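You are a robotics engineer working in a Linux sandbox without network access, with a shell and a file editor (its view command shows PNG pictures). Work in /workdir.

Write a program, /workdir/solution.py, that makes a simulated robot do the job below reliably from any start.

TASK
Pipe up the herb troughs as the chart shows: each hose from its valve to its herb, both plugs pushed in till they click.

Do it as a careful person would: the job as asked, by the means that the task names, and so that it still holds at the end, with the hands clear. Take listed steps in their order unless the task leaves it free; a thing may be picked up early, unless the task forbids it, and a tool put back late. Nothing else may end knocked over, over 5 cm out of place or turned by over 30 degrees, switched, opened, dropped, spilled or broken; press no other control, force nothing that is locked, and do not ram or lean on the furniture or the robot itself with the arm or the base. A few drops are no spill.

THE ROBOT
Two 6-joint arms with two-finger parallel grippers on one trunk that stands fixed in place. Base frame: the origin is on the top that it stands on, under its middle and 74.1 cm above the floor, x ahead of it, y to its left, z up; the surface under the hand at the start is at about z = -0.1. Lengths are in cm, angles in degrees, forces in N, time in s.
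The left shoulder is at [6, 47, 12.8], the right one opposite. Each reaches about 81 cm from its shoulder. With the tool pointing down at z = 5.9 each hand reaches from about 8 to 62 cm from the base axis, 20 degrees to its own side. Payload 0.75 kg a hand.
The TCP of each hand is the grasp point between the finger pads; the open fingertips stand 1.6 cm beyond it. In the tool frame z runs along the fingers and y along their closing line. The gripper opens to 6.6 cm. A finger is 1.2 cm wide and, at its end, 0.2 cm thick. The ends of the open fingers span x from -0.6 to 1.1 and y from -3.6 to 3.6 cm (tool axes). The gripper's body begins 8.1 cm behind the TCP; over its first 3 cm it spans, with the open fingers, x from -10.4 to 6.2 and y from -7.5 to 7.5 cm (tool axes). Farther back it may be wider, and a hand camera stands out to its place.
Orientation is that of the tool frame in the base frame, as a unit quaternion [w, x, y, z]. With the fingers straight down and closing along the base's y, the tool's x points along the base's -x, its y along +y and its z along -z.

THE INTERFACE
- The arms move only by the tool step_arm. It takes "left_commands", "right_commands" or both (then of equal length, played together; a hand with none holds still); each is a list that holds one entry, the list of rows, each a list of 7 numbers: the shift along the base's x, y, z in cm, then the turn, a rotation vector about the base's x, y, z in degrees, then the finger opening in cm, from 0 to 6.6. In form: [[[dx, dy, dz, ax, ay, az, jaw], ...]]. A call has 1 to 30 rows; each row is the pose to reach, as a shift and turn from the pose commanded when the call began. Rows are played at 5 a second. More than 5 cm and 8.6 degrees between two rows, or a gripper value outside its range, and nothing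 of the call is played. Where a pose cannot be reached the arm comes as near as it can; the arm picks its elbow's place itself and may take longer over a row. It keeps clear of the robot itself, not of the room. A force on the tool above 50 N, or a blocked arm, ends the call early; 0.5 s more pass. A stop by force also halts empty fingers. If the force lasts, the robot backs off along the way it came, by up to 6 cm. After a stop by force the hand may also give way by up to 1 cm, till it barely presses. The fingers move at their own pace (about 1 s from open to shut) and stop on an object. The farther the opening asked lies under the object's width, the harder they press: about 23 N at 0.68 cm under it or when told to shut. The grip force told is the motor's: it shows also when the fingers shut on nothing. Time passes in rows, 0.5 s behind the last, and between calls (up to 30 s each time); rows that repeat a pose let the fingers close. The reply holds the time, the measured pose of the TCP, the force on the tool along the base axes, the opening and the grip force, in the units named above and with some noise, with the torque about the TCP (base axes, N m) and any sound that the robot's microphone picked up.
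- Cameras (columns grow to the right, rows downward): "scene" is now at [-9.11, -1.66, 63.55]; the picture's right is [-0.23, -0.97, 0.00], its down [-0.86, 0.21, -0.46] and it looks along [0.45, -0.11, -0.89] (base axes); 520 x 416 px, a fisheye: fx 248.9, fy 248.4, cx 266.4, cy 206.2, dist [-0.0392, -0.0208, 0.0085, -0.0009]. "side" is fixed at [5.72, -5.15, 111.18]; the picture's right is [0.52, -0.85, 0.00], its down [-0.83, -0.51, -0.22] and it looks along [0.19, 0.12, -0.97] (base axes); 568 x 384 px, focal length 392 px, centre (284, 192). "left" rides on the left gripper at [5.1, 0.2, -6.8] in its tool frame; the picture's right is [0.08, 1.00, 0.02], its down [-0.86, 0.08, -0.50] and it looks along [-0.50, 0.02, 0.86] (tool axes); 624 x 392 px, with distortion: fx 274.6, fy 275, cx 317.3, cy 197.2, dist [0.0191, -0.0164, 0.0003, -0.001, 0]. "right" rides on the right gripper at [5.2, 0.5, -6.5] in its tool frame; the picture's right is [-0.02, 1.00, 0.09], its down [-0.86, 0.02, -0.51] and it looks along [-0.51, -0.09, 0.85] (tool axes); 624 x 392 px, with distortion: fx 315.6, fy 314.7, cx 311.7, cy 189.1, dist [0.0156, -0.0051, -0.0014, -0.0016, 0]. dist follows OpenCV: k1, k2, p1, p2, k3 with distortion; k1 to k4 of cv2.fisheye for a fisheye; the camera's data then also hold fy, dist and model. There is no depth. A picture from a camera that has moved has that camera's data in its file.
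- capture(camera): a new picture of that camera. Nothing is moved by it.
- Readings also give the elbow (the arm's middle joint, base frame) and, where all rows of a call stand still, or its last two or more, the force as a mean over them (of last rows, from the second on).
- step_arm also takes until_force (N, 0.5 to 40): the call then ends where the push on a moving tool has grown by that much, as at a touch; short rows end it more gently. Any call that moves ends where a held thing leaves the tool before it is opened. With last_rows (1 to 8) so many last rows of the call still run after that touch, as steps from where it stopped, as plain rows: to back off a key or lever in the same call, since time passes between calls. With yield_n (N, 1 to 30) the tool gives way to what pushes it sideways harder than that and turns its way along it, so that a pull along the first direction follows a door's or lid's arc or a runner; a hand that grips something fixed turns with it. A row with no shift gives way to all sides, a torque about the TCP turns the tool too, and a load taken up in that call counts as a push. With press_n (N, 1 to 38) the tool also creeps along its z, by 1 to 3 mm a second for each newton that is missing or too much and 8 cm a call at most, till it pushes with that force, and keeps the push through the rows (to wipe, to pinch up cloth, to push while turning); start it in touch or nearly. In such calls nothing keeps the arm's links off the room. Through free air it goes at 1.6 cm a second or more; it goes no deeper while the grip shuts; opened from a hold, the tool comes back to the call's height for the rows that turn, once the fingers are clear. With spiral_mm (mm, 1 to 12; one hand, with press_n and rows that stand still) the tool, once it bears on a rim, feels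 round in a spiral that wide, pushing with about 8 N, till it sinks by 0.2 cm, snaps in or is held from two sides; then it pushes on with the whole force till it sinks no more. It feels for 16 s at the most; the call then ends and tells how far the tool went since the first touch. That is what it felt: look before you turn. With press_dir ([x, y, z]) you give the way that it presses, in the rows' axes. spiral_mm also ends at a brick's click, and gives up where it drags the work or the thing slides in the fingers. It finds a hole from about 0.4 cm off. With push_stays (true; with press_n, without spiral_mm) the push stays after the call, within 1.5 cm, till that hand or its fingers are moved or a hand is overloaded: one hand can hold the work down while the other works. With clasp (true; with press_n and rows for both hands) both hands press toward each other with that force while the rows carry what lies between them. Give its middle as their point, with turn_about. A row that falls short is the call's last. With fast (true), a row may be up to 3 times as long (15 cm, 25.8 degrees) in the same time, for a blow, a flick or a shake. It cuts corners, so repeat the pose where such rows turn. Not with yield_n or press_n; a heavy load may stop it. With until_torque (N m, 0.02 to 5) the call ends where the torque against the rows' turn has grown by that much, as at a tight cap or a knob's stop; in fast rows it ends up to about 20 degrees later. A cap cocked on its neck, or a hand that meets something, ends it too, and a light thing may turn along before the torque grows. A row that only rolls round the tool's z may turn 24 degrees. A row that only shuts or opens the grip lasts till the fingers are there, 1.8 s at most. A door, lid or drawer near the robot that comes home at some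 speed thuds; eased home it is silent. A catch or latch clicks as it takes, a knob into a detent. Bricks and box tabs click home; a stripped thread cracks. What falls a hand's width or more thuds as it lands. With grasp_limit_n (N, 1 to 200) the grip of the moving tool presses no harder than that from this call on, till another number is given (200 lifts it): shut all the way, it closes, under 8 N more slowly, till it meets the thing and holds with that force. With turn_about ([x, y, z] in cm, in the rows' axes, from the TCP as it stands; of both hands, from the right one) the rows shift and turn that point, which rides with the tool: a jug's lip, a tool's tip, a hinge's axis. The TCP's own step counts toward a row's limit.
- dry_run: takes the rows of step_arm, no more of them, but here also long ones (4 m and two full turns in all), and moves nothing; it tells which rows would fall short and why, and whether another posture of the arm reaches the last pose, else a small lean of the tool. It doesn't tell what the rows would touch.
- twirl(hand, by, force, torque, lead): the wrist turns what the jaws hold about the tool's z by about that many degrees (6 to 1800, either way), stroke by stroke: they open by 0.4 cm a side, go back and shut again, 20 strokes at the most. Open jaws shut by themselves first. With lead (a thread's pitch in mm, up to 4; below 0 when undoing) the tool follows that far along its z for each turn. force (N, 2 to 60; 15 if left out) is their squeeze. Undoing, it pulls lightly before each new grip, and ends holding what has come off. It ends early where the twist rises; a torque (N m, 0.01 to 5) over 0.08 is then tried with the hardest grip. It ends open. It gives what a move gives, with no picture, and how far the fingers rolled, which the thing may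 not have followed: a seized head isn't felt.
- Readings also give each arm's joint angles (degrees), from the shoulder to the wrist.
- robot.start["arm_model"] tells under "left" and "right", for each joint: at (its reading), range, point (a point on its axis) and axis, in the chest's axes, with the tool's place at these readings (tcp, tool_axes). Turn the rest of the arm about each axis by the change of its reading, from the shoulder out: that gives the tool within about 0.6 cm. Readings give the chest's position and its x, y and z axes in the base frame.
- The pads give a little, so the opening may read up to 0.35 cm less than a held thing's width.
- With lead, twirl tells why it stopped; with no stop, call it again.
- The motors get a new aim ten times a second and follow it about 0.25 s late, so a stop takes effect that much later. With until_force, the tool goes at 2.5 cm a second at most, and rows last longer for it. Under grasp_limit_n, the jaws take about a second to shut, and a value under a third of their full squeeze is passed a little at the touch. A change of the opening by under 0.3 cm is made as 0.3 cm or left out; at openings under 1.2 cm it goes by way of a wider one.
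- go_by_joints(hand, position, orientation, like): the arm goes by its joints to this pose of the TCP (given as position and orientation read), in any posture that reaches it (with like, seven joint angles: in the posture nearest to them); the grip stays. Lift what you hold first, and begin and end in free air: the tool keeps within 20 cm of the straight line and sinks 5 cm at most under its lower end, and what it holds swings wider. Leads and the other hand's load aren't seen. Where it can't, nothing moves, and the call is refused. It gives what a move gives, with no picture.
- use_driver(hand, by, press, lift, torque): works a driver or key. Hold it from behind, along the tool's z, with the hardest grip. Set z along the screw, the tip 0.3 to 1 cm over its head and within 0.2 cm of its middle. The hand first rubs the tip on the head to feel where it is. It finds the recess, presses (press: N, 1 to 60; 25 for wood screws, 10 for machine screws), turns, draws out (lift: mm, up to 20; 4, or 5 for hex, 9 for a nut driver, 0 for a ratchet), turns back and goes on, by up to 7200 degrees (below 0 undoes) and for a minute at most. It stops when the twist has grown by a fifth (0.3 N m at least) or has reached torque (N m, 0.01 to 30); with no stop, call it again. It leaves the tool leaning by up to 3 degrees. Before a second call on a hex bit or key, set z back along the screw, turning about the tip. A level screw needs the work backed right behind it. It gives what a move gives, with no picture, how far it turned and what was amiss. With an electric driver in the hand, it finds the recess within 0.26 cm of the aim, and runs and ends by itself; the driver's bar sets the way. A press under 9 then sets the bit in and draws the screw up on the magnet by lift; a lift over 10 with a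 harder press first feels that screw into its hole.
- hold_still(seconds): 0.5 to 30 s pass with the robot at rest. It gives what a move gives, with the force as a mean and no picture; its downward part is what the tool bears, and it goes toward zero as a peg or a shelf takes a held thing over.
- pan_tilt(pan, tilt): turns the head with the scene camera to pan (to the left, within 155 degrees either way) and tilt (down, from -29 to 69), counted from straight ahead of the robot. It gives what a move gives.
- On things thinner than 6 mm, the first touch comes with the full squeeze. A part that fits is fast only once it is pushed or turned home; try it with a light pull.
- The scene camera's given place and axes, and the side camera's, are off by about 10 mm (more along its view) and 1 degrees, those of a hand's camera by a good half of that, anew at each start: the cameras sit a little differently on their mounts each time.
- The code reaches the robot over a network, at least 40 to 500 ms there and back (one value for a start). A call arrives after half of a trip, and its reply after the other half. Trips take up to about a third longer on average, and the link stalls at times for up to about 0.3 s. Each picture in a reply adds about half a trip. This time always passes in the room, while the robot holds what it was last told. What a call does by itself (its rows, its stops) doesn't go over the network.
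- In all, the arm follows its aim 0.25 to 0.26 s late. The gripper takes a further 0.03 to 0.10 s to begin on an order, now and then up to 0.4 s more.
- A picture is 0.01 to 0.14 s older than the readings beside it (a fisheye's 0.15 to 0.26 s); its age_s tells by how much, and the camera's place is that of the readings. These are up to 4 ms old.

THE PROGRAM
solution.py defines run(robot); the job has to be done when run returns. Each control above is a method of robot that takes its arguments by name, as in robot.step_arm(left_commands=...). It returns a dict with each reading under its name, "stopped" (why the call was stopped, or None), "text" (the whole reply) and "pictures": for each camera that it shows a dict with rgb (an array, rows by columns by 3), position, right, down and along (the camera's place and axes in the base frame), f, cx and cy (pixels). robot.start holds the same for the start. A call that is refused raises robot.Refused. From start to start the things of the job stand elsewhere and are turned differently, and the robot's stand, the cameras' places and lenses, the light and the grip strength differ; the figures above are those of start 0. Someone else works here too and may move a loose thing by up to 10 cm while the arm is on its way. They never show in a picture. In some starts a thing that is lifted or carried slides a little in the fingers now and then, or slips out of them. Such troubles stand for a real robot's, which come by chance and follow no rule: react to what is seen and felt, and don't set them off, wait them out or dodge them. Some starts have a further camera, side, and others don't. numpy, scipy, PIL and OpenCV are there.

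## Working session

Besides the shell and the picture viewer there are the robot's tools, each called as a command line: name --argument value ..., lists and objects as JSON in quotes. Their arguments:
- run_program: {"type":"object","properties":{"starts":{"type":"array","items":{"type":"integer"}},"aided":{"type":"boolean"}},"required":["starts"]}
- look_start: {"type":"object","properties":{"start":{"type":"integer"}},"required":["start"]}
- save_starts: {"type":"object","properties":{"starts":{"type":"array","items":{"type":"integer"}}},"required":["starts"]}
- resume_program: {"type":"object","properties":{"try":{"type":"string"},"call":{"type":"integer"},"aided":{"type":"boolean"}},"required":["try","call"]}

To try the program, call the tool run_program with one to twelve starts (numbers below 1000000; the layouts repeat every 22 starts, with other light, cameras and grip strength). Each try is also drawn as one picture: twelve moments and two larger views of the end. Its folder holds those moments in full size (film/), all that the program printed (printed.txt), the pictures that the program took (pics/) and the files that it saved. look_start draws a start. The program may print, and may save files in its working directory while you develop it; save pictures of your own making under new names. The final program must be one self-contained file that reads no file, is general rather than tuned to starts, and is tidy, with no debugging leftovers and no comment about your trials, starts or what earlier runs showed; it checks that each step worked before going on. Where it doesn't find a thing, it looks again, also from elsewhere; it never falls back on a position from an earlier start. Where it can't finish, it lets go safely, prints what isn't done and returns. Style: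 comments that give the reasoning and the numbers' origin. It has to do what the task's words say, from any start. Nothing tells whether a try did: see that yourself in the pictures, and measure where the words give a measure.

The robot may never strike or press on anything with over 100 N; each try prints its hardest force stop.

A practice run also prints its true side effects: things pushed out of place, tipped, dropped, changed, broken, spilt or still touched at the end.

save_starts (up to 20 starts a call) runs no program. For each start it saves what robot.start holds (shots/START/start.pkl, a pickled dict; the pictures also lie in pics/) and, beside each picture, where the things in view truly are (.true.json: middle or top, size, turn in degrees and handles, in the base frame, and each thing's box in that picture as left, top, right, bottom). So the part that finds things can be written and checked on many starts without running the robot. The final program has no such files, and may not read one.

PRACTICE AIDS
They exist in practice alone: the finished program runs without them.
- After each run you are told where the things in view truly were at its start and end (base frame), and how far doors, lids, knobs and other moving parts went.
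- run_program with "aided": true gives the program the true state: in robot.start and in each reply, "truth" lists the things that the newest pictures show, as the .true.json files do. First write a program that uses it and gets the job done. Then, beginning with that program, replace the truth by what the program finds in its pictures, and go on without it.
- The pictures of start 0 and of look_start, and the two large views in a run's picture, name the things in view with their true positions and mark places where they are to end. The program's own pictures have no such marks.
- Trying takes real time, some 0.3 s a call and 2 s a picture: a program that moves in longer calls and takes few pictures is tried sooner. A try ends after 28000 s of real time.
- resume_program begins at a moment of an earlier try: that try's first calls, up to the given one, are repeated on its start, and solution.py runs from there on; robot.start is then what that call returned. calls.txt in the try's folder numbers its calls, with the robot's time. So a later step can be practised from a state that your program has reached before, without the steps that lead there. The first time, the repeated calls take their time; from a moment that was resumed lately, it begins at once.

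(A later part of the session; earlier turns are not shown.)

```bash
cd /workdir; cat parts/60_job.py | head -520
```

```text
# ---------------------------------------------------------------------------
# Looking round
# ---------------------------------------------------------------------------
class End:
    """One of the ten connections to make."""

    def __init__(self, colour, box, y):
        self.colour, self.box, self.y = colour, box, y
        self.clicked = False
        self.pulled = False     # its plug has just been pulled clear by the hose
        self.setbacks = self.misses = 0

    def __str__(self):
        return f"the {self.colour} plug at the {self.box.name}"

    @property
    def filled(self):
        return self.y in self.box.filled

    def seat(self, depth=SEATED):
        """Where the barrel's middle is when the spigot's end is that deep in the socket."""
        return self.box.world([depth - TIP - FACE, self.y, SOCKET_Z])

    def aim(self, depth):
        """Where to steer the spigot's end (in, left, up); after a miss, a little off."""
        return np.r_[depth, [(0, 0), (0, 0.15), (0, -0.15), (0.15, 0), (-0.15, 0)][self.misses % 5]]


class Site:
    """The robot at its table, and what it knows about the things there."""

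    def __init__(self, robot):
        self.robot, self.belief = robot, Belief()
        self.arms = [Arm(robot, name, self.belief) for name in ("left", "right")]
        self.head = self.belief.add(0, CAMERA_ERROR)
        self.troughs = [Box(self.belief, "long trough", 11.79, (7.59, 0.0, -7.59)),
                        Box(self.belief, "short trough", 8.51, (4.28, -4.28))]
        self.block = Box(self.belief, "valve block", 9.59, (7.62, 3.81, 0.0, -3.81, -7.62))
        self.boxes = [*self.troughs, self.block]
        for box, other in itertools.permutations(self.boxes, 2):
            box.others.append(other)
        self.chart, self.plug = Chart(self.belief), Plug(self.belief)
        self.planner = Planner(self.boxes, self.chart, self.plug)
        self.ends, self.scene = [], None

    @staticmethod
    def rest_pose(arm, tilt=10):
        """High and to the side, out of the scene camera's and the other arm's way."""
        return np.array([32.0, 38.0 * arm.side, 28.0]), attitude(0, tilt)

    def park(self, arm):
        for _ in range(4):
            try:
                p, rot = arm.pose()
                if norm(p - self.rest_pose(arm)[0]) > 4:
                    if p[2] < self.belief.table + 4:
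                        arm.move(*backed(p, rot))
                    self.planner.go(arm, self.rest_pose(arm))
                    arm.anchor()
                return
            except Setback:     # it is close to something: back off, and try from there
                with contextlib.suppress(Setback):
                    arm.command([(arm.aim[0] - 3 * arm.aim[1][:, 2] + [-1, 0, 1], arm.aim[1])])
        raise Setback(f"the {arm.name} arm cannot get clear")

    def use(self, arm):
        """Only one arm works at a time."""
        self.park(self.arms[arm is self.arms[0]])
        return arm

    def nearer_arm(self, place):
        return self.arms[int(place[1] < 0)]

    def find_fingers(self, arm):
        """Swings the arm aside above all things, and learns how its camera sits,
        from the fingertips against the table."""
        arm.move(*self.rest_pose(arm), via=[(arm.pose()[0] * [1, 1, 0] + 28 * UP, arm.pose()[1])])
        arm.anchor()
        for jaw in (JAW_OPEN, JAW):
            arm.set_jaw(jaw)
            for tilt in (-15, -25, -5):
                arm.move(*self.rest_pose(arm, tilt))
                if learn(arm.look(), Fingers(arm), met=0.8):
                    break
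        arm.move(*self.rest_pose(arm))

    def table_top(self, view):
        """The scene picture's pixels in which something may stand on the table."""
        origin, axes = self.chart.frame()
        along = np.linspace(-57, 57, 9)
        outline = np.vstack([cuboid([3 - origin[0]], along, [-Chart.RAISED]), cuboid([12], along, [-6])])
        board = self.chart.world(cuboid([0], np.linspace(-22, 22, 5), [0, 31]))
        return view.fill(origin + outline @ turn([0, 0, yaw_of(axes[:, 0])]).T) & ~view.fill(board, 1)

    def open_ground(self, view):
        """The pixels in which a loose plug may lie."""
        allowed = ~view.hidden if view.arm else self.table_top(view)
        parts = [box.world(part) for box in self.boxes for part in box.bulk]
        parts += [self.chart.world(cuboid([0, 12], [15 * side, 19.5 * side], [-13.5, 0])) for side in (1, -1)]
        parts += [end.seat() + 1.15 * Plug.BARREL @ end.box.frame()[1].T for end in self.ends if end.filled]
        for corners in parts:
            if ((corners - view.p) @ view.rot[:, 2]).min() > 1:
                allowed = allowed & ~view.fill(corners, 2)
        return allowed

    def look_over(self):
        """Takes a scene picture with the arms out of the way, and finds anew
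        whatever is not where it was. Tells whether chart and boxes all show."""
        for arm in self.arms:
            self.park(arm)
        view = self.scene = View(self.robot.capture(camera="scene")["pictures"]["scene"], self.belief, self.head)
        if Fit(view, self.chart).met < 0.6 and not self.chart.locate(view):
            return False
        allowed, found = self.table_top(view), []
        for box in self.boxes:
            found.append(box.locate(view, allowed))
            allowed &= ~view.fill(box.world(np.vstack(box.bulk)), 1)
        return all(found)

    def aim_camera(self, arm, point, yaw, tilt, distance):
        """Brings a point into the picture's upper half, where no finger is, as nearly
        from the given direction as the arm can manage. Tells whether it could."""
        sight = arm.camera[0] + distance * unit(np.array([-0.33, 0.0, 1.0]))
        options = []
        for change in cuboid([0, -15, 15, -35, 35, -60, 60], [0, -10, 10, -20, 22, -35], [0]):
            rot = attitude(yaw + change[0], tilt + change[1])
            goal = point - rot @ sight, rot
            options.append((self.planner.rate(arm, [goal]) + norm(change / [30, 15, 1]), goal))
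        for cost, goal in cheapest(options)[:6]:
            via = self.planner.route(arm, goal)
            if via is not None:
                self.use(arm).move(*goal, via=via)
                return True
        return False

    def survey(self, arm, box):
        """Measures a box from several sides, which also calibrates the arm, and reads its labels."""
        found = 0
        for y, yaw, tilt, distance in [(0, 0, 35, 26), (3, 15, 42, 20), (-3, -15, 30, 20),
                                       (0, 0, 45, 30), (6, 0, 35, 22), (-6, 0, 35, 22)]:
            if self.aim_camera(arm, box.world([-FACE, y, LABEL_Z]), box.yaw + yaw, tilt, distance):
                view = arm.look()
                if learn(view, box, met=0.7, seen=45):
                    box.read_labels(view)
                    found += 1
            if found >= 3 and len(box.labels) == len(box.sockets):
                return
        if not found or len(box.labels) < len(box.sockets):
            raise Setback(f"the labels on the {box.name} cannot be read")

    def prepare(self):
        """Finds the chart and the boxes, and works out which plug goes where."""
        for arm in self.arms:
            if self.scene is None:
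                self.find_fingers(arm)
        for pan, tilt in ((0, 52), (-12, 47), (12, 57)):    # each shows the chart and the whole table
            self.robot.pan_tilt(pan=pan, tilt=tilt)
            self.robot.hold_still(seconds=0.5)              # the fisheye's pictures lag
            if self.look_over():
                break
        else:
            raise Setback("the chart and the boxes are not all to be seen")
        colours, digits, words = self.chart.read(self.scene)
        for arm, box in itertools.product(self.arms, self.boxes):
            if box is self.block or arm is self.nearer_arm(box.frame()[0]):
                self.survey(arm, box)
        # The chart's numbers and words are matched with those on the boxes as pictures.
        for prints, boxes in ((digits, [self.block]), (words, self.troughs)):
            sockets = [(box, y) for box in boxes for y in box.sockets]
            likeness = [[printed @ box.labels[y] for box, y in sockets] for printed in prints]
            matches = linear_sum_assignment(likeness, maximize=True)[1]
            self.ends += [End(colour, *sockets[k]) for colour, k in zip(colours, matches)]

    def clutter(self, places, yaw):
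        """How much lies where the fingers come down beside a plug, from 0 to 1."""
        beside = cuboid(np.linspace(-1.5, 1.5, 5), [-1.8, -1.3, 1.3, 1.8], [0]) @ turn([0, 0, yaw]).T
        shade = self.scene.sample(self.scene.rgb.min(axis=2), places[..., None, :] + beside)
        return ramp(shade, 0.8, 0.4).mean(axis=-1)

    def inspect(self, arm, colour, place):
        """Measures the plug that was sighted at place from above. Returns that
        picture, or None if the plug is not there."""
        if not self.aim_camera(arm, place, 0, 0, 21):
            return None
        view = arm.look()
        ground = self.open_ground(view)
        plugs = find_plugs(view, colour, ground & view.fill(place + cuboid([-4, 4], [-4, 4], [0])))
        for at, yaw in sorted(plugs, key=lambda plug: norm(plug[0] - place)):
            guesses = []
            # A hose across it can mislead, and its ends look alike but for the hose.
            for more in (0, 180, 45, -135, -45, 135, 90, -90):
                self.plug.expect(colour, at, yaw + more)
                fit = Fit(view, self.plug)
                x, y, z, way, _ = fit.values(self.plug.pose)
                middle = view.on_level(view.project([x, y, z + self.belief.table]), at[2])[0]
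                guesses.append((fit.met + 0.3 * trace_hose(view, ground, middle, way, 3)[1].mean(), way))
                if len(guesses) > 1 and max(guesses)[0] > 1.1:
                    break
            self.plug.expect(colour, at, max(guesses)[1])
            # On bare table between hoses the fit has to stray far to meet any edges.
            fit = best_fit(view, self.plug)
            if norm(fit.z) < 3.5 and fit.accept(met=0.4):
                return view
        return None

    def search(self, end):
        """Goes over the table with the hands' cameras, for a plug that the scene
        camera does not show. Returns its picture from above."""
        spots = cuboid([14, 28, 41, 52], [-38, -12, 12, 38], [self.belief.table])
        for spot in spots[np.argsort(norm(spots - end.seat(-8)))]:
            arm = self.nearer_arm(spot)
            if self.aim_camera(arm, spot, 0, 0, 30):
                view = arm.look_wide()
                for place, _ in find_plugs(view, end.colour, self.open_ground(view)):
                    view = self.inspect(arm, end.colour, place)
                    if view:
                        return view
        raise Setback("the plug is nowhere to be seen")

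    def measure_depth(self, end):
        """How deep a plug is in the socket, seen from above; None if none is there."""
        for yaw, tilt in ((0, 12), (25, 25), (-25, 25)):
            arms = sorted(self.arms, key=lambda arm: arm is not self.nearer_arm(end.seat(-10)))
            arm = next((arm for arm in arms if self.aim_camera(arm, end.seat(), end.box.yaw + yaw, tilt, 18)), None)
            if arm is None:
                continue
            view = arm.look()
            self.belief.loosen(end.box.pose, [0.1, 0.1, 0.5])
            learn(view, end.box, met=0.5)
            self.plug.expect(end.colour, end.seat(), end.box.yaw, (0.3, 0.3, 0.15, 3, 3))
            if learn(view, self.plug, met=0.5):
                # A picture tells distance poorly, but the socket's height is known.
                at = view.on_level(view.project(self.plug.place), end.seat()[2])[0]
                return (at - end.seat(0)) @ heading(end.box.yaw)
        return None


# ---------------------------------------------------------------------------
# Taking plugs up and putting them down
# ---------------------------------------------------------------------------
# The way to a socket: the hand's roll about the plug, and the spigot's depth and height where the carry ends.
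Approach = collections.namedtuple("Approach", "strain roll standoff lift")


class Handling(Site):
    def __init__(self, robot):
        super().__init__(robot)
        self.approaches = {}

    def neighbours(self, end):
        """The connections that are within a finger's reach of this one."""
        return [other for other in self.ends if other.box is end.box and 0 < abs(other.y - end.y) < 5]

    def approach(self, arm, end, tilt):
        """The best way to a socket with a grip of that tilt. Rolling the hand about
        the plug brings the wrist nearer to the shoulder, or away from a neighbour.
        It needs 10 degrees either way to twist, better 20."""
        def pose(roll, depth=SEATED, lift=0.0):
            return grip_pose(end.seat(depth) + lift * UP, end.box.yaw, tilt, roll)

        def rated(cost, roll, standoff, lift):
            # The socket shows best from afar and above, but another box may stand there.
            cramped = 8 * ramp(self.planner.gaps(end.seat(standoff - TIP)[None])[0], 2.5, 0)
            strain = self.planner.rate(arm, [pose(roll, standoff, lift), pose(roll, standoff + 0.5), pose(roll)])
            return Approach(cost + 0.5 * strain + cramped + 0.7 * (4 + standoff) + 0.3 * (CARRY - lift), roll, standoff, lift)

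        key = arm, end, tilt, *np.round(end.seat()), *(other.filled for other in self.neighbours(end))
        if key not in self.approaches:
            rolls = np.arange(-60, 61, 10)
            seated = np.array([self.planner.rate(arm, [pose(roll)]) for roll in rolls])
            costs = (ndimage.maximum_filter(seated, 3) + 0.3 * ndimage.maximum_filter(seated.clip(0, 4), 5)
                     + (rolls / 30) ** 2)
            options = [rated(cost, roll, standoff, lift) for cost, roll in cheapest(zip(costs[1:-1], rolls[1:-1]))[:3]
                       for standoff, lift in ((-4, CARRY), (-4, 0.7), (-2.3, 2))]
            self.approaches[key] = min(options, default=Approach(np.inf, 0, 0, 0))
        return self.approaches[key]

    def grip_strain(self, arm, place, yaw, tilt):
        p, rot = grip_pose(place, yaw, tilt)
        return self.planner.rate(arm, [(p - back * heading(yaw) + lift * UP, rot) for back, lift in ((4, 8), (2, 3), (0, 0))])

    def grips_for(self, end):
        """(strain, arm, tilt) of the grips that serve for pushing the plug in, the easiest first.
        At 35 degrees the camera sights well along the plug, and the fingers still clear the table."""
        grips = itertools.product(self.arms, (35, 28, 42, 22, 17, 48))
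        return cheapest((self.approach(arm, end, tilt).strain + ((tilt - 35) / 14) ** 2
                         + norm(end.seat() - arm.shoulder) / 30, arm, tilt) for arm, tilt in grips)

    def plan(self, end, place, yaw):
        """(arm, tilt) of a grip that serves both for picking the plug up and for pushing it in.
        A strained arm shakes the box, so it had better hand the plug over to the other."""
        grips = self.grips_for(end)
        options = [(strain + self.grip_strain(arm, place, yaw, tilt), arm, tilt)
                   for strain, arm, tilt in grips if strain < grips[0][0] + 2.5 + 3 * int(end.setbacks)]
        return next((option[1:] for option in cheapest(options)), None)

    def hindrance(self, end):
        """By how much the plug, once it is in, would strain the way to the free sockets beside it."""
        def strain():
            return sum(min([20] + [grip[0] for grip in self.grips_for(other)]) for other in free)

        free = [other for other in self.neighbours(end) if not other.filled]
        end.box.filled.add(end.y)
        hindered = strain()
        end.box.filled.discard(end.y)
        return hindered - strain()

    def any_grip(self, place, yaw):
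        """(arm, tilt) of a grip that at least serves to lay the plug down elsewhere."""
        grips = itertools.product(self.arms, (20, 10, 0, 30, -15, 45, -30))
        options = [(self.grip_strain(arm, place, yaw, tilt) + abs(tilt - 15) / 20, arm, tilt) for arm, tilt in grips]
        return next((option[1:] for option in cheapest(options)), None)

    def in_the_way(self, view):
        """The pixels that show hoses, or plugs other than the inspected one."""
        black = (view.rgb.max(axis=2) < 0.33) & ~view.masks[self.plug.colour]
        for part in (Plug.SPIGOT, Plug.SLEEVE):
            black &= ~view.fill(self.plug.world(part), 2)
        coloured = np.any([view.masks[colour] for colour in COLOURS if colour != "white"], axis=0)
        return (black | coloured & ~view.fill(self.plug.world(Plug.BARREL), 4)) & self.open_ground(view)

    def way_in(self, view):
        """(crowding, run_up, draw_back, crossed) for the inspected plug: how much hose (cm
        across) lies where the fingers best come down, how far behind the plug that is,
        how far the plug must be drawn back to get it out from under a hose, and whether
        one crosses behind the fingers. Hoses over the plug's front can be pushed off;
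        one behind it would shove the plug away."""
        along, across = np.arange(-4.5, 3.3, 0.25), np.arange(-1.6, 1.65, 0.1)
        spots = self.plug.place + cuboid(along, across, [0]) @ turn([0, 0, yaw_of(self.plug.way)]).T
        taken = 0.1 * view.sample(self.in_the_way(view), spots).reshape(len(along), -1)
        foreign = np.maximum(taken.sum(axis=1) - 0.1 - 0.65 * (along < -2), 0)      # less its own hose
        crowding = foreign + taken[:, abs(across) > 0.85].sum(axis=1)
        options = [(crowding[abs(along + back) < 1].mean(), back) for back in np.arange(0, 2.6, 0.5)]
        crowding, run_up = min(options, key=lambda option: option[0] + 0.06 * option[1])
        crossings = along[(foreign > 0.15) & (along > -run_up)]
        crossed = 0.25 * foreign[along <= -run_up].sum() > 0.5      # a whole crossing covers 1 square cm
        return crowding, run_up, 3.5 - crossings.min() if len(crossings) else 0.0, crossed

    def is_in_loop(self, place):
        """Whether a hose that is connected at both ends may reach there; the longest measures 49 cm."""
        spans = [[norm(end.seat(-3) - place) for end in self.ends if end.colour == colour and end.filled] for colour in COLOURS]
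        return any(len(span) == 2 and sum(span) < 49 for span in spans)

    def follow_plug(self, view):
        """Measures the lying plug again; the fingers may have stirred it through a hose."""
        if not self.plug.follow(view, [0.03, 0.03, 0.01, 1, 0.5], [0.8, 0.6, 0.05, 8, 3], met=0.4):
            raise Setback("the plug has moved")

    def check_grip(self, view, slip=1.0):
        """Measures how the plug sits in the fingers; it may have slid."""
        drift = slip * np.array([0.08, 0.02, 0.08, 1.5, 3])
        if view.arm.opening < 1.0 or not self.plug.follow(view, drift, [0.3, 0.05, 0.3, 2, 10], met=0.5):
            raise Setback("the plug is not to be seen in the fingers")
        self.plug.hide(view)

    def grip_is_sound(self):
        """The pads reach under the plug's axis, and stop short of its front."""
        (place, axes), (p, rot) = self.plug.frame(), self.plug.arm.pose()
        toe, heel = (p + np.array([[-0.4, 0, FINGER_END], [0.6, 0, FINGER_END]]) @ rot.T - place) @ axes
        return (toe[2] + heel[2]) / 2 < -0.03 and toe[0] < 1.4 and heel[0] > -1.1

    def grip(self, arm, tilt, run_up=0.0, roll=0.0):
        """Steers the fingers round the inspected plug by the hand's camera, and shuts them."""
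        def pose(back=0.0, lift=0.0):
            at, yaw = self.plug.place, yaw_of(self.plug.way)
            at[2] = max(at[2], self.belief.table + BODY_R - 0.35)   # the table is known to about 3 mm
            return grip_pose(at - back * heading(yaw) + lift * UP, yaw, tilt, roll, np.clip(pitch_of(self.plug.way), -15, 8))

        self.planner.go(self.use(arm), pose(run_up + 4, 8))
        for back, lift in ((1.5, 4), (0.6, 1.8)):
            self.follow_plug(arm.look())
            arm.move(*pose(run_up + back, lift), pace=0.5)
        self.follow_plug(arm.look())
        arm.settle(*pose(run_up + 0.5, 1.5))
        if run_up:
            arm.move(*pose(0.3, 0.2), via=[pose(run_up, 0.3)], pace=0.25, push=GENTLY)
            self.follow_plug(arm.look())
        for _ in range(3):
            arm.move(*pose(), pace=0.25, push=GENTLY)
            self.follow_plug(arm.look())
            if (abs(arm.pose()[0] - pose()[0]) < [0.25, 0.25, 0.1]).all():
                break
        if norm(arm.pose()[0] - pose()[0]) > 0.7:
            raise Setback("the fingers do not get round the plug")
        arm.set_jaw(0)
        self.plug.take(arm)
        if not 1.0 < arm.opening < 1.6:     # the barrel reads about 1.25 cm
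            raise Setback("the fingers did not shut on the plug alone")

    def lift(self, arm, draw_back):
        p, rot = arm.pose()
        p = p - draw_back * heading(yaw_of(self.plug.way))
        arm.move(p + 2.5 * UP, rot, via=[(p + 0.4 * UP, rot)], pace=0.5)
        self.check_grip(arm.look())
        if not self.grip_is_sound():
            raise Setback("the plug sits badly in the fingers")
        arm.move(p + (SOCKET_Z + CARRY - BODY_R) * UP, rot)

    def plug_pose(self, place, yaw, roll=0.0):
        """The hand's pose that brings the held plug there, level."""
        (at, axes), (p, rot) = self.plug.frame(), self.plug.arm.pose()
        change = turn([0, 0, yaw]) @ turn([roll, 0, 0]) @ square_up(axes).T
        return place + change @ (p - at), change @ rot

    def carry(self, arm, end, goal):
        """Carries the held plug, if there is a free way; tells whether there was."""
        via = self.planner.route(arm, goal)
        if via is not None and not arm.tow([*via, goal], step=3, most=4 + end.setbacks):
            raise Setback("the plug's hose is caught")
        return via is not None

    def let_go(self, arm):
        with contextlib.suppress(Setback):
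            arm.move(*arm.pose(), push=GENTLY)      # ease off first, or the hand would jump
        self.plug.arm = None
        arm.set_jaw(JAW)

    def spot_cost(self, spots, yaw):
        """How ill places suit a plug: near things, among hoses, or with its hose
        taut, which would turn it. The shortest hose spans 26 cm with ease."""
        taut = np.maximum(self.planner.span(spots) - 26, 0)
        return 40 * (ramp(self.planner.gaps(spots), 8, 2) + self.clutter(spots, yaw)) + 3 * taut

    def carry_to_free_spot(self, arm, end):
        """Brings the held plug over a spot from which it can be taken for its socket."""
        here, options, drops = self.plug.place, [], []
        spots = here * [1, 1, 0] + cuboid(range(-24, 25, 3), range(-24, 25, 3), [self.belief.table + BODY_R])
        taker = next((grip[1] for grip in self.grips_for(end)), arm)
        far = np.maximum(norm(spots - taker.shoulder) - 54, 0)      # nearer, it can take a plug that points any way ahead
        for aside in (0, -35, 35):
            yaw = end.box.yaw / 2 + aside
            costs = (self.spot_cost(spots, yaw) + 40 * self.clutter(spots, yaw + 90) + abs(aside) / 12 + far
                     + 0.4 * norm(spots - end.seat(-12)) + 0.3 * norm(spots - here))
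            options += zip(costs, spots, itertools.repeat(yaw))
        for cost, spot, yaw in cheapest(options)[:150]:
            # Coming in forwards straightens the hose behind the plug.
            poses = [self.plug_pose(spot - back * heading(yaw) + lift * UP, yaw) for back, lift in ((5, 7), (0, 3), (0, 0))]
            if len(drops) < 12 and self.planner.rate(arm, poses) < 4 and self.plan(end, spot, yaw):
                # Let go, the plug may swing by some 30 degrees.
                drops.append((cost + sum(8 for swing in (-30, 30) if not self.plan(end, spot, yaw + swing)), *poses[:2]))
        for _, above, low in cheapest(drops):
            if self.carry(arm, end, above):
                return arm.move(*low)

    def lay_down(self, arm, end):
        """Puts the held plug on the table, and lets go."""
        with contextlib.suppress(Setback):
            if arm.opening > 0.8 and self.plug.place[2] > self.belief.table + 3.8:
                self.carry_to_free_spot(arm, end)
        with contextlib.suppress(Setback):
            p, rot = arm.pose()
            low = np.r_[p[:2], min(p[2], self.belief.table + 1.8)], rot
            if arm.opening > 0.8 and self.planner.rate(arm, [low]) < np.inf:
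                arm.move(*low, pace=0.5, push=GENTLY)
        self.let_go(arm)

    def hose_grips(self, view):
        """(cost, place, yaw) of the best places to take the inspected plug's hose."""
        ground = self.open_ground(view)
        path, black = trace_hose(view, ground, self.plug.place, yaw_of(self.plug.way), 14)
        taken, across = ~ground | self.in_the_way(view), cuboid([-0.25, 0, 0.25], np.arange(-1.6, 1.65, 0.1), [0])
        yaws = [yaw_of(way) for way in -ndimage.uniform_filter1d(np.gradient(path, axis=0), 3, axis=0)]
        widths = np.array([3.3 * view.sample(taken, at + across @ turn([0, 0, yaw]).T).mean() for at, yaw in zip(path, yaws)])
        grips = []
        for k in range(3, len(path) - 2):
            # A hose alone measures up to 0.6 cm. One that runs close beside it comes along,
            # and one that crosses farther back gets in the fingers' way.
            width, crossed = widths[k - 2:k + 3].max(), widths[k:k + 12].max() > 0.9
            if width < 1.5 and black[k - 1:k + 2].min() > 0.5 and black[:k].mean() > 0.5:
                grips.append((20 * ramp(width, 0.55, 1.0) + 10 * crossed + 0.2 * k, path[k], yaws[k]))
        return cheapest(grips)[:12]

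    def plan_pull(self, view, end):
        """(arm, the hand's pose on the hose, its pose after the pull), or None."""
        def hand(place, yaw, tilt):
            # The fingertips are to touch the table, which is known to about 3 mm.
            rot = attitude(yaw, tilt)
            return np.r_[place[:2], self.belief.table - 0.15 + 0.6 * abs(rot[2, 0])] - FINGER_END * rot[:, 2], rot

        options = []
        for cost, place, yaw in self.hose_grips(view)[::2]:
            holds = cheapest((self.planner.rate(arm, [backed(*hand(place, yaw + flip, tilt), 7), hand(place, yaw + flip, tilt)])
                              + abs(tilt) / 15 + (arm is not view.arm), arm, flip, tilt)
                             for arm, flip, tilt in itertools.product(self.arms, (0, 180), (0, 20, -20, 40)))
            for (strain, *hold), length, bend in itertools.product(holds[:2], (4, 6, 8, 11, 14), (0, -25, 25, -50, 50, -75, 75)):
                goal = place - length * heading(yaw + bend)
                # The plug trails after the hand.
                trail = yaw_of(self.plug.place - goal)
                spot = goal + norm(self.plug.place - place) * heading(trail) + 0.3 * UP
                passing = self.clutter(np.linspace(place, goal, 6), yaw + bend).mean()
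                taut = max(self.planner.span(goal) + norm(spot - goal) - 33, 0)
                options.append((cost + strain + self.spot_cost(spot[None], trail)[0] + 20 * passing + taut + 0.2 * length
                                + abs(bend) / 40, hold, place, yaw, goal, trail, spot))
        pulls = []
        for cost, (arm, flip, tilt), place, yaw, goal, trail, spot in cheapest(options)[:150]:
            first, last = hand(place, yaw + flip, tilt), hand(goal, trail + flip, tilt)
            if len(pulls) < 12 and self.planner.rate(arm, [first, *between([first, last], 3, 20)]) < 6:
                pulls.append((cost + 8 * (self.plan(end, spot, trail) is None), arm, first, last))
        return next((pull[1:] for pull in cheapest(pulls)), None)

    def pull_clear(self, arm, end):
        """Draws the inspected plug onto open ground by its hose; tells whether a way was found."""
        at, behind = self.plug.place, self.plug.place - 8 * heading(yaw_of(self.plug.way))
        if not self.aim_camera(arm, np.array([min(at[0], behind[0]), (at[1] + behind[1]) / 2, at[2]]), 0, 0, 26):
            return False
        view = arm.look_wide()
        learn(view, self.plug, met=0.4)
        pull = self.plan_pull(view, end)
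        if pull is None:
            return False
        arm, (p0, r0), (p1, r1) = pull
        self.planner.go(self.use(arm), backed(p0, r0, 7))
        arm.settle(*backed(p0, r0, 2))
        arm.move(p0, r0, pace=0.25, push=GENTLY)
        arm.set_jaw(0)
        try:
            arm.tow([(p0 + UP, r0), (p1 + UP, r1)], step=1.3, most=2.5, push=GENTLY)
        finally:
            arm.set_jaw(JAW)
        return True
```

```bash
cd /workdir; sed -n 520,800p parts/60_job.py
```

```text
        return True


# ---------------------------------------------------------------------------
# Pushing plugs in, and the job as a whole
# ---------------------------------------------------------------------------
class Job(Handling):
    PATIENCE = 8        # setbacks after which a plug is given up
    SIGHT_ERROR = 0.08 * UP     # a spigot in its socket is measured that much above it

    def sight_socket(self, arm, end, slip=0.4, shove=0.02):
        """Measures plug and box in one picture; the box may have been shoved by so
        many cm. Returns whether it was made out, and the spigot's end from the
        socket's mouth (in, left, up)."""
        view = arm.look()
        self.check_grip(view, slip)
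        seen = end.box.follow(view, shove * np.array([1, 1, 5]), [0.5, 0.5, 2.5], met=0.55)
        return seen, (self.plug.world([TIP, 0, 0]) - end.seat(TIP)) @ turn([0, 0, end.box.yaw]) - self.SIGHT_ERROR

    def tip_pose(self, end, tip, roll):
        """The hand's pose that brings the spigot's end there, pointing into the socket."""
        return self.plug_pose(end.seat(0) + turn([0, 0, end.box.yaw]) @ (tip + self.SIGHT_ERROR), end.box.yaw, roll)

    def line_up(self, arm, end, approach):
        """Brings the spigot to the socket's mouth. The plug hides the socket for the
        last 1.5 cm; there the rest of the box's face guides it. Joints that
        keep their way are the most exact, so every correction also goes forward."""
        first = [approach.standoff + 0.5, *(depth for depth in (-2.3, -1.3, -0.7) if depth > approach.standoff + 0.5)]
        for depths in [first, (-0.4,)] + 2 * [(-1.7, -1.1, -0.7), (-0.4,)]:
            for depth in depths:
                arm.move(*self.tip_pose(end, end.aim(depth), approach.roll), pace=0.4)
                seen, tip = self.sight_socket(arm, end)
                if depth < -1.75 and not seen:
                    raise Setback("the socket is not where it was")
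            if norm((tip - end.aim(0))[1:]) < 0.14:     # the mouth is a funnel that catches from about 2 mm
                break
        if not self.grip_is_sound():
            raise Setback("the plug has slid in the fingers")
        arm.move(*self.tip_pose(end, end.aim(-0.05), approach.roll), pace=0.4, push=GENTLY)

    def twist(self, arm, pose, most, push):
        """Rolls the hand about the plug's axis and back to the pose, to either side by
        as much of most degrees as there is room for, and pushes along the axis.
        The strokes ease in and out, to shake the box less."""
        def rolled(angle):
            return pose[0] - lever + turn(angle * axis) @ lever, turn(angle * axis) @ pose[1]

        def is_free(angle):
            track = arm.chain.follow(arm.q, [pose, rolled(angle / 2), rolled(angle)])
            return (arm.chain.allows(track, 6) and arm.chain.stretch(track[-1]) < 60.2
                    and abs(track[-1] - track[0]).max() < 45        # a nearly straight wrist would have to spin
                    and (abs(angle) < 7 or self.planner.clearance(arm, track[-1:])[1] > 0))

        lever, axis, via = arm.pose()[0] - self.plug.place, heading(yaw_of(self.plug.way)), []
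        angles = [next(filter(is_free, way * np.arange(abs(most), 0, -4)), 0) for way in np.sign([most, -most])]
        angles *= 1 + int(np.ptp(angles) < 25)
        for first, last in zip([0, *angles], [*angles, 0]):
            phases = np.linspace(0, np.pi, 3 + int(abs(last - first) / 3.7))[1:]
            via += map(rolled, first + (last - first) * (1 - np.cos(phases)) / 2)
        arm.move(*pose, via=via[:-1], pace=0.95, push=push * axis)

    def press_home(self, arm, end, roll):
        """Twists the plug to and fro under a light push until it clicks; tells whether it did.

        A straight push takes about 15 N. A box may give way at half of that, and
        once it has slid by half a centimetre it goes on sliding at 3 N; the other
        hand cannot reach the troughs to hold them. Twisted, the plug creeps in at
        2 to 5 N. So the push grows only while the plug sticks and the box stands.
        """
        push, deepest, hand = 2.0, -1.0, arm.pose()[0]
        seat = first_seat = end.seat()
        for step in range(45):
            seen, tip = self.sight_socket(arm, end, slip=1.0, shove=0.04 + 0.5 * norm(arm.pose()[0] - hand))
            inside, shoved, hand = tip[0] > 0.1, norm(end.seat() - first_seat), arm.pose()[0]
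            missed = norm(tip[1:]) > 0.4 or not inside and (push > (5.5 if tip[0] > -0.1 else 3.5) or shoved > 0.8)
            if missed or not seen or shoved > 2.0 or tip[0] > SEATED + 0.3 or tip[0] > SEATED - 0.1 and push > 7:
                break
            if (end.seat() - seat) @ heading(end.box.yaw) > 0.17:
                push, seat = max(push - 1.5, 1.5), end.seat()
            elif tip[0] < deepest + 0.03:
                push += 0.5 if push < 4 else 0.3
            deepest = max(deepest, tip[0])
            # Once the socket holds the spigot's end, the hand lines up with that, or it would wedge it.
            aim = tip + [0.05, 0, 0] if inside else end.aim(0.1)
            self.twist(arm, self.tip_pose(end, aim, roll), (22 if inside else 8) * (-1) ** step, push)
            if arm.heard_click:
                break
        return arm.heard_click

    def draw_out(self, arm, end):
        """Twists the plug out again, since a plain pull would drag the box along.
        Returns how deep it still is."""
        p = arm.pose()[0]
        for _ in range(12):
            depth = self.sight_socket(arm, end, slip=1.0, shove=0.1 + 0.5 * norm(arm.pose()[0] - p))[1][0]
            (p, rot), axis = arm.pose(), heading(end.box.yaw)
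            if depth < 0.1:
                arm.move(p - 3 * axis, rot, pace=0.3, push=GENTLY)
                return depth - 3
            self.twist(arm, (p - 0.05 * axis, rot), 22, -2.5)
        return depth

    def work_in(self, arm, end, roll):
        """Works the lined-up plug in. Tells whether it is in the socket now, clicked or stuck."""
        arm.heard_click = False
        try:
            # Should a click go unheard, the plug is deep and withstands a pull.
            depth = SEATED if self.press_home(arm, end, roll) else self.draw_out(arm, end)
            end.clicked = depth > SEATED - 0.2
        except Setback as setback:      # leave it, rather than drag the box about by it
            print(f"{end}: {setback}")
            depth = (self.plug.place - end.seat(0.2)) @ heading(end.box.yaw)
            end.clicked = arm.heard_click
        if end.clicked or depth > 0:
            end.box.filled.add(end.y)
        else:
            end.box.filled.discard(end.y)
        return end.filled

    def leave(self, arm, end, approach):
        """Lets go of a plug in its socket, and backs off without catching its hose."""
        self.let_go(arm)
        (p, rot), axis = arm.pose(), heading(end.box.yaw)
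        arm.move(p + approach.standoff * axis + approach.lift * UP, rot,
                 via=[backed(p, rot, 0.6 * approach.lift)], pace=0.4, push=GENTLY)
        if not end.clicked:
            raise Setback("the plug is stuck short of the click")

    def connect(self, arm, end):
        """Carries the held plug to its socket and pushes it home."""
        approach = self.approach(arm, end, self.plug.tilt)
        if approach.strain == np.inf:
            raise Setback("the socket cannot be reached with this grip")
        goal = self.plug_pose(end.seat(approach.standoff) + approach.lift * UP, end.box.yaw, approach.roll)
        if not self.carry(arm, end, goal):
            raise Setback("there is no free way to the socket")
        self.sight_socket(arm, end, slip=1.5, shove=0.1)
        if not self.grip_is_sound() or abs(pitch_of(self.plug.way)) > 12:
            raise Setback("the plug has slid in the fingers")
        for _ in range(3):
            self.line_up(arm, end, approach)
            if self.work_in(arm, end, approach.roll):
                return self.leave(arm, end, approach)
            end.misses += 1
        raise Setback("the plug does not go in")

    def reseat(self, end):
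        """Takes a new grip on a plug that is in its socket but has not clicked."""
        depth = self.measure_depth(end)
        end.box.filled.discard(end.y)       # for planning, its own plug is no obstacle
        if depth is None:
            return
        grips = [(arm, tilt, self.approach(arm, end, tilt)) for _, arm, tilt in self.grips_for(end)]
        end.box.filled.add(end.y)
        if not grips:
            raise Setback("the socket cannot be reached")
        arm, tilt, approach = grips[0]
        self.grip(arm, tilt, roll=approach.roll)
        if not self.work_in(arm, end, approach.roll):
            raise Setback("the plug has to be put in anew")
        self.leave(arm, end, approach)

    def fetch(self, end, place, arm):
        """Brings the plug that was sighted at place to its socket, or else to where it can be taken better."""
        view = place is not None and self.inspect(arm, end.colour, place) or self.search(end)
        self.planner.tether = next((twin.seat(-5) for twin in self.ends if twin.colour == end.colour and twin.filled), None)
        crowding, run_up, draw_back, crossed = self.way_in(view)
        place, yaw = self.plug.place, yaw_of(self.plug.way)
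        direct = self.plan(end, place, yaw)
        grip = direct or self.any_grip(place, yaw)
        # A hose right across the fingers' place is a crowding of about 1. A connected hose
        # that has come to lie on the sleeve would be carried along, and tug at its boxes.
        hemmed_in = (crowding + 0.1 * run_up * int(end.setbacks) > 0.1
                     or crossed and not end.setbacks and self.is_in_loop(place))
        end.pulled = (grip is None or hemmed_in and not end.pulled) and self.pull_clear(view.arm, end)
        if end.pulled or not direct:
            end.setbacks += 0.4     # so that this cannot go on for ever
        if end.pulled:
            return
        if grip is None:
            raise Setback("the plug cannot be taken as it lies")
        self.grip(*grip, run_up)
        self.lift(grip[0], draw_back)
        if direct:
            self.connect(grip[0], end)
        else:
            self.lay_down(grip[0], end)

    def candidates(self):
        """(cost, end, place, yaw) for the loose plugs in the scene picture, the most promising first."""
        sighted, allowed = [], self.open_ground(self.scene)
        for colour in COLOURS:
            ends = sorted((e for e in self.ends if e.colour == colour and not e.filled), key=lambda e: e.seat()[1])
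            plugs = find_plugs(self.scene, colour, allowed, len(ends))
            # The right plug goes to the right socket, so that the hose gets no loop.
            plugs.sort(key=lambda plug: plug[0][1])
            if len(plugs) == 1:
                ends.sort(key=lambda e: norm(e.seat() - plugs[0][0]))
            sighted += [(end, *plug, ends) for end, plug in zip(ends, plugs)]
        options = []
        for end, place, yaw, ends in sighted:
            # Short carries disturb least, and a hose that is begun gets finished.
            effort = np.mean([norm(e.seat() - at) + 30 * self.clutter(at, way) for e, at, way, _ in sighted if e in ends])
            # Before its sockets a hose hangs in the air, where it bars the way to other plugs.
            hanging = np.array([[e.seat(depth) for depth in range(0, -13, -2)] for e in ends])
            barred = sum((ramp(norm((hanging - at)[..., :2]), 5.5, 2.5) * [35, 35, 35, 25, 15, 8, 5]).max()
                         for other, at, *_ in sighted if other not in ends)
            # While one plug is carried the other creeps towards the boxes and under
            # other hoses, so the one that has less room goes first.
            room = min(self.planner.gaps(place[None])[0], 12) - 25 * self.clutter(place, yaw) + 2 * end.box.is_trough
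            cost = effort + barred + room + 25 * len(ends) + 12 * end.setbacks - 30 * end.pulled
            options.append((cost, end, place, yaw))
        return cheapest(options)

    def next_step(self, ends):
        """(end, place, arm): best a plug that can go straight in, else any in sight, else one to search for."""
        hindrances = [max(self.hindrance(end), 1.5) for end in ends]
        ends = [end for end, hindrance in zip(ends, hindrances) if hindrance == min(hindrances)]
        fewest = min(end.setbacks for end in ends)
        options = [option[1:] for option in self.candidates() if option[1] in ends and option[1].setbacks < fewest + 3]
        for end, place, yaw in options:
            grip = self.plan(end, place, yaw)
            if grip:
                return end, place, grip[0]
        for end, place, _ in options:
            return end, place, self.nearer_arm(place)
        return min(ends, key=lambda end: end.setbacks), None, None

    def check_plugs(self):
        """Looks whether the plugs are still home: a tug on a hose may have drawn one."""
        for end in sorted((end for end in self.ends if end.clicked), key=lambda end: end.seat(-10)[1]):
            depth = self.measure_depth(end)
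            end.clicked = depth is not None and depth > SEATED - 0.3    # it is measured to about 1 mm

    def work(self):
        """Connects plug after plug, until a last look finds nothing more to do."""
        checked = False
        for _ in range(60):
            self.look_over()
            ends = [end for end in self.ends if not end.clicked and end.setbacks < self.PATIENCE]
            if not ends and checked:
                return
            checked = not ends
            if checked:
                self.check_plugs()
                continue
            end, place, arm = next(((end, None, None) for end in ends if end.filled), None) or self.next_step(ends)
            try:
                if end.filled:
                    self.reseat(end)
                else:
                    self.fetch(end, place, arm)
            except Setback as setback:
                print(f"{end}: {setback}")
                end.setbacks += 1
                if self.plug.arm and end.filled:
                    self.let_go(self.plug.arm)
                elif self.plug.arm:
                    self.lay_down(self.plug.arm, end)


def run(robot):
    job = Job(robot)
    for _ in range(3):
        try:
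            if not job.ends:
                job.prepare()
            job.work()
            break
        except (Setback, robot.Refused) as setback:
            print(f"Interrupted: {setback}")
    for arm in job.arms:
        with contextlib.suppress(Setback, robot.Refused):
            if job.plug.arm is arm:
                job.let_go(arm)
            job.park(arm)
    missing = [str(end) for end in job.ends if not end.clicked] if job.ends else ["all plugs"]
    print("Not done: " + ", ".join(missing) if missing else "All hoses are connected.")
```

```bash
cd /workdir; cat parts/10_base.py parts/20_arm.py
```

```text
import collections
import contextlib
import itertools

import cv2
import numpy as np
from scipy import ndimage
from scipy.optimize import linear_sum_assignment
from scipy.spatial.transform import Rotation

# ---------------------------------------------------------------------------
# Dimensions (cm), measured on rectified pictures of the parts. All parts share
# one size factor of a few percent, which is estimated while surveying.
# ---------------------------------------------------------------------------
BODY_R, BODY_HALF = 0.70, 1.28      # the plug's coloured barrel
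SPIGOT_R, TIP = 0.25, 2.275         # TIP: barrel's middle to the spigot's end
SLEEVE_R, SLEEVE_END_R = 0.45, 0.33  # the black sleeve, as long as the spigot
HOSE_R = 0.25
SEATED = 0.9                        # how deep the spigot is when it clicks
SOCKET_Z, LABEL_Z = 4.6, 7.08       # above the table, on all three boxes
HOLE_R, DISC_R = 0.29, 1.015        # a socket's hole; the black disc round it on a trough
LABEL_HALF = (2.78, 0.73)
FACE = 4.62                         # a box's middle to its front face

UP = np.array([0.0, 0.0, 1.0])
SIGNS = np.array([-1.0, 1.0])
TOOL_DOWN = np.diag([-1.0, 1.0, -1.0])
FINGER_END = 1.6                    # fingertips beyond the TCP
JAW_OPEN, JAW = 6.6, 2.4            # JAW: 5 mm beside the barrel; wider jaws scoop up hoses
GENTLY = np.zeros(3)                # the push of a move that may touch something
COLOURS = ("red", "yellow", "blue", "white", "orange")
CAMERA_ERROR = np.array([0.8, 0.8, 1.3, 1.0, 1.0, 1.0])    # cm and degrees, as the robot's data say


class Setback(Exception):
    """A step did not work; the caller makes the hand safe and tries anew."""


def turn(vector):
    """Rotation matrix of a rotation vector in degrees."""
    return cv2.Rodrigues(np.radians(np.asarray(vector, float)))[0]


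def turn_of(matrix):
    return np.degrees(Rotation.from_matrix(matrix).as_rotvec())


def square_up(matrix):
    """The rotation nearest to a matrix of rounded axes."""
    u, _, vt = np.linalg.svd(matrix)
    return u @ vt


def norm(v):
    return np.linalg.norm(v, axis=-1)


def unit(v):
    return v / (norm(v)[..., None] + 1e-12)


def ramp(value, low, high):
    return np.clip((value - low) / (high - low), 0, 1)


def cheapest(options):
    """Sorts tuples that begin with a cost, and leaves out the impossible ones."""
    return sorted((option for option in options if option[0] < np.inf), key=lambda option: option[0])


def wrap(angle):
    return (angle + 180.0) % 360.0 - 180.0


def heading(yaw, pitch=0.0):
    yaw, pitch = np.radians(yaw), np.radians(pitch)
    return np.array([np.cos(yaw) * np.cos(pitch), np.sin(yaw) * np.cos(pitch), np.sin(pitch)])


def yaw_of(v):
    return np.degrees(np.arctan2(v[1], v[0]))


def pitch_of(v):
    return np.degrees(np.arctan2(v[2], norm(v[:2])))


def attitude(yaw, tilt):
    """Tool axes with the fingers closing across yaw and pointing forward by tilt."""
    return turn([0, 0, yaw]) @ turn([0, -tilt, 0]) @ TOOL_DOWN


def between(poses, cm, degrees):
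    """Poses after the first, on straight lines through the others, at most that far apart."""
    steps = []
    for (p0, r0), (p1, r1) in zip(poses, poses[1:]):
        shift, spin = np.subtract(p1, p0), turn_of(r1 @ r0.T)
        n = max(1, int(np.ceil(max(norm(shift) / cm, norm(spin) / degrees))))
        steps += [(p0 + shift * k / n, turn(spin * k / n) @ r0) for k in range(1, n + 1)]
    return steps


# ---------------------------------------------------------------------------
# The arms
# ---------------------------------------------------------------------------
class Chain:
    """Kinematics of one arm, from the robot's own arm model."""

    JOINTS = [0, 1, 3, 4, 5, 6]     # the model's third entry is a locked joint

    def __init__(self, model, chest):
        self.at = np.array(model["at"])[self.JOINTS]
        self.range = np.array(model["range"])[self.JOINTS]
        self.points = np.array(model["point"])[self.JOINTS] + chest
        self.axes = unit(np.array(model["axis"])[self.JOINTS])
        self.tcp = np.array(model["tcp"]) + chest
        self.tool = square_up(np.array(model["tool_axes"]).T)

    def links(self, q):
        """TCP, tool axes, and each joint's point and axis."""
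        rot, shift = np.eye(3), np.zeros(3)
        points, axes = np.empty((6, 3)), np.empty((6, 3))
        for k in range(6):
            points[k], axes[k] = rot @ self.points[k] + shift, rot @ self.axes[k]
            rot = rot @ turn(self.axes[k] * (q[k] - self.at[k]))
            shift = points[k] - rot @ self.points[k]
        return rot @ self.tcp + shift, rot @ self.tool, points, axes

    def pose(self, q):
        return self.links(q)[:2]

    def stretch(self, q):
        """How far the wrist is from the shoulder: 60.6 cm with a straight elbow."""
        points = self.links(q)[2]
        return norm(points[4] - points[1])

    def solve(self, p, rot, q):
        """Joint angles near q that give the pose, or None if there are none."""
        q = np.array(q, float)
        for _ in range(25):
            tcp, tool, points, axes = self.links(q)
            error = np.r_[p - tcp, np.degrees(cv2.Rodrigues(rot @ tool.T)[0].ravel())]
            if abs(error).max() < 2e-3:
                return q
            jac = np.vstack([np.radians(np.cross(axes, tcp - points).T), axes.T])
            step = np.linalg.solve(jac.T @ jac + 1e-5 * np.eye(6), jac.T @ error)
            q += step * min(1.0, 25.0 / abs(step).max())
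        return None

    def follow(self, q, poses):
        """Joint angles for a run of poses that starts near q, or None."""
        track = []
        for p, rot in poses:
            q = self.solve(p, rot, q)
            if q is None:
                return None
            track.append(q)
        return np.array(track)

    def allows(self, track, margin):
        """Whether there is a track, and it keeps so many degrees from the joints' ends."""
        return track is not None and ((track > self.range[:, 0] + margin) & (track < self.range[:, 1] - margin)).all()


class Friction:
    """Learns by how much each joint's command has to lead the joint.

    A joint only moves once its command leads it by a friction angle, over a
    degree at the shoulder, and it sags with its load by as much again: each is
    a centimetre at the fingers. One Kalman filter per joint fits
    lead = way * (a + b * load) + c * load + d to every move that is made.
    """

    # Starting values (degrees) from stepping each joint to and fro.
    STICK = np.array([0.15, 1.1, 0.4, 0.12, 0.15, 0.05])
    SAG = np.array([0.0, 0.6, 0.5, 0.0, 0.0, 0.0])

    def __init__(self, chain):
        self.chain = chain
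        self.state = np.c_[self.STICK, np.zeros(6), self.SAG, np.zeros(6)]
        self.cov = np.array([np.diag(np.square([0.3 * k, 0.3 * k, 0.6, 0.2])) for k in self.STICK])

    def terms(self, q, way):
        _, _, points, axes = self.chain.links(q)
        load = np.cross(axes, points[5] - points)[:, 2] / 50.0    # about 1 at full stretch
        return np.c_[way, way * abs(load), load, np.ones(6)]

    def lead(self, q, way):
        return (self.terms(q, way) * self.state).sum(axis=1)

    def learn(self, q, way, lead, usable, travel):
        for j, h in enumerate(self.terms(q, way)):
            self.cov[j, 3, 3] += 0.05 ** 2 + (0.01 * travel) ** 2
            if usable[j]:
                gain = self.cov[j] @ h / (h @ self.cov[j] @ h + 0.12 ** 2)
                self.state[j] += gain * np.clip(lead[j] - h @ self.state[j], -1.5, 1.5)
                self.cov[j] -= np.outer(gain, h @ self.cov[j])


class Arm:
    """Moves one soft arm and keeps its latest readings.

    The fingers are up to 1.5 cm and 6 degrees from where the motors say. That is
    modelled as an error in each joint: a fixed part, and a part that wanders
    with the posture. Both are learnt from what the hand's camera sees.
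    """

    ROW_CM, ROW_DEG, ROWS = 4.8, 8.3, 30    # within step_arm's 5 cm, 8.6 deg, 30 rows
    STIFFNESS = np.array([270, 270, 270, 90, 90, 40])   # N cm per degree, with the fingers pinned
    WANDER = np.array([0.2, 0.3, 0.3, 0.6, 0.6, 0.6])   # degrees: a few mm each at the fingers

    def __init__(self, robot, name, belief):
        self.robot, self.name, self.belief = robot, name, belief
        self.side = 1 if name == "left" else -1
        self.chain = Chain(robot.start["arm_model"][name], np.array(robot.start["chest position"]))
        self.shoulder, self.friction = self.chain.points[1], Friction(self.chain)
        self.offsets = belief.add(0, [1.0, 0.7, 0.7, 3.0, 3.0, 3.0])
        self.wander = belief.add(0, self.WANDER)
        self.mount = belief.add(0, 0.6 * CAMERA_ERROR)
        self.way = np.zeros(6)      # the way each joint was last turned
        self.heard_click, self.table_colour = False, None
        self.q_read = np.array(robot.start[name + "_joint angles"], float)[Chain.JOINTS]
        self.read(robot.start)
        p, rot = self.aim = self.chain.pose(self.q_read)
        place, axes = camera_pose(robot.start["pictures"][name])
        self.camera = ((place - p) @ rot, rot.T @ axes)     # in the tool's frame
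        self.jaw = min(self.opening, JAW_OPEN)

    @property
    def q(self):
        return self.q_read + self.belief.x[self.offsets] + self.belief.x[self.wander]

    def pose(self):
        return self.chain.pose(self.q)

    def read(self, reply):
        w, x, y, z = reply[self.name + "_orientation"]
        self.note_pose(np.array(reply[self.name + "_position"]), Rotation.from_quat([x, y, z, w]).as_matrix(),
                       np.array(reply[self.name + "_joint angles"], float)[Chain.JOINTS])
        self.opening = reply[self.name + "_opening"]
        self.heard_click |= any(sound in str(reply.get("heard")) for sound in ("snap", "click"))

    def note_pose(self, p, rot, near):
        # The pose is told more finely than the joint angles, so refine them by it.
        q = self.chain.solve(p, rot, near)
        q = near if q is None else q
        self.belief.fade(self.wander, np.exp(-(0.1 + abs(q - self.q_read).max()) / 60), self.WANDER)
        self.q_read = q

    def look(self):
        picture = self.robot.capture(camera=self.name)["pictures"][self.name]
        # The arm may have crept since its last reply; the camera's place tells.
        place, axes = camera_pose(picture)
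        rot = axes @ self.camera[1].T
        self.note_pose(place - rot @ self.camera[0], rot, self.q_read)
        view = View(picture, self.belief, self.mount, self)
        if self.table_colour is None:
            self.table_colour = view.table_colour
        Fingers(self).hide(view)
        return view

    def look_wide(self):
        """A picture with the fingers spread, out of the camera's way."""
        self.set_jaw(JAW_OPEN)
        view = self.look()
        self.set_jaw(JAW)
        return view

    def command(self, poses, rest=2):
        """Commands straight lines through the poses (as the motors count), then rests."""
        rows = between([self.aim, *poses], self.ROW_CM, self.ROW_DEG)
        rows += [(rows or [self.aim])[-1]] * rest
        while rows:
            p0, r0 = self.aim
            # A row's turn counts from the call's start and must stay under half a turn.
            part = list(itertools.takewhile(lambda row: norm(turn_of(row[1] @ r0.T)) < 150, rows[:self.ROWS]))
            rows = rows[len(part):]
            table = [[*map(float, p - p0), *map(float, turn_of(r @ r0.T)), float(self.jaw)] for p, r in part]
            reply = self.robot.step_arm(**{self.name + "_commands": [table]})
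            self.read(reply)
            self.aim = part[-1]
            if reply["stopped"]:
                self.aim = self.chain.pose(self.q_read)
                raise Setback(f"the {self.name} arm {reply['stopped']}")
            if any("out of reach" in key for key in reply):
                # The command now stands where the arm got to; how far beyond is not told.
                self.aim = self.chain.pose(self.q_read + self.friction.lead(self.q_read, self.way))
                raise Setback(f"the {self.name} arm fell short of a pose")

    def anchor(self):
        """Sets the commanded pose to a known one: step_arm only takes changes."""
        x, y, z, w = Rotation.from_matrix(self.aim[1]).as_quat()
        like = np.insert(self.q_read, 2, 0.0)
        self.read(self.robot.go_by_joints(hand=self.name, position=self.aim[0].tolist(),
                                          orientation=[w, x, y, z], like=like.tolist()))

    def give(self, q):
        """The degrees by which each joint gives way to a newton at the fingers, along x, y and z."""
        tcp, _, points, axes = self.chain.links(q)
        return np.cross(axes, tcp - points) / self.STIFFNESS[:, None]

    def move(self, p, rot, via=(), pace=1.0, push=None):
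        """Goes to a pose, allowing for the joints' errors and friction.
        push is a force (N) to exert meanwhile. It is None in free air, and only
        such moves tell anything about the friction. Returns the force that holds
        the fingers back, judged by how far the joints stay behind."""
        start = self.q_read
        track = self.chain.follow(self.q, between([self.pose(), *via, (p, rot)], 3.0 * pace, 6.0 * pace))
        if not self.chain.allows(track, 2):
            raise Setback(f"a pose is out of the {self.name} arm's reach")
        track = track - (self.q - start)
        rows = []
        for before, q in zip([start, *track], track):
            way, self.way = self.way, np.where(abs(q - before) < 0.03, self.way, np.sign(q - before))
            lead = self.friction.lead(q, self.way)
            if push is not None:
                # Just aiming deeper would push away from the shoulder, as the arm is
                # seven times stiffer that way than across; so each joint gets its share.
                lead += self.give(q) @ push
            if pace < 1 and (way != self.way).sum() > bool(rows):
                # Joints that turn back take up their lead first, or the wrist would run ahead.
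                rows.append(self.chain.pose(before + lead))
            rows.append(self.chain.pose(q + lead))
        self.command(rows)
        if push is None:
            seen = q + lead - self.q_read
            usable = (self.way * (self.q_read - start) > 0.1) | (self.way * (seen - lead) > 0)
            self.friction.learn(self.q_read, self.way, seen, usable, abs(q - start)[:3].max())
        return np.linalg.lstsq(self.give(q), q - self.q_read, rcond=None)[0]

    def tow(self, poses, step, most, push=None):
        """Goes through the poses in steps, but turns back where a hose holds the fingers
        with over most N: it would drag a box along. A free move reads up to 2 N, seldom
        more, so a second reading has to agree. Tells whether it got through."""
        steps = [self.pose(), *between([self.pose(), *poses], step, 30)]
        for before, pose in zip(steps, steps[1:]):
            way = unit(pose[0] - before[0]) * [1, 1, 0]
            if all(self.move(*pose, push=push) @ way > most for _ in range(2)):
                self.move(*before, push=GENTLY)
                return False
        return True

    def settle(self, p, rot):
        """Goes to a pose, and corrects till it is within a millimetre."""
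        for _ in range(3):
            at, axes = self.pose()
            if norm(at - p) < 0.1 and norm(turn_of(axes @ rot.T)) < 1.5:
                break
            self.move(p, rot, pace=0.3)
            if norm(self.pose()[0] - p) > 0.9:      # a free arm misses by 0.6 cm at most
                raise Setback("something is in the hand's way")

    def set_jaw(self, jaw):
        self.jaw = jaw
        self.command([], rest=4)
```

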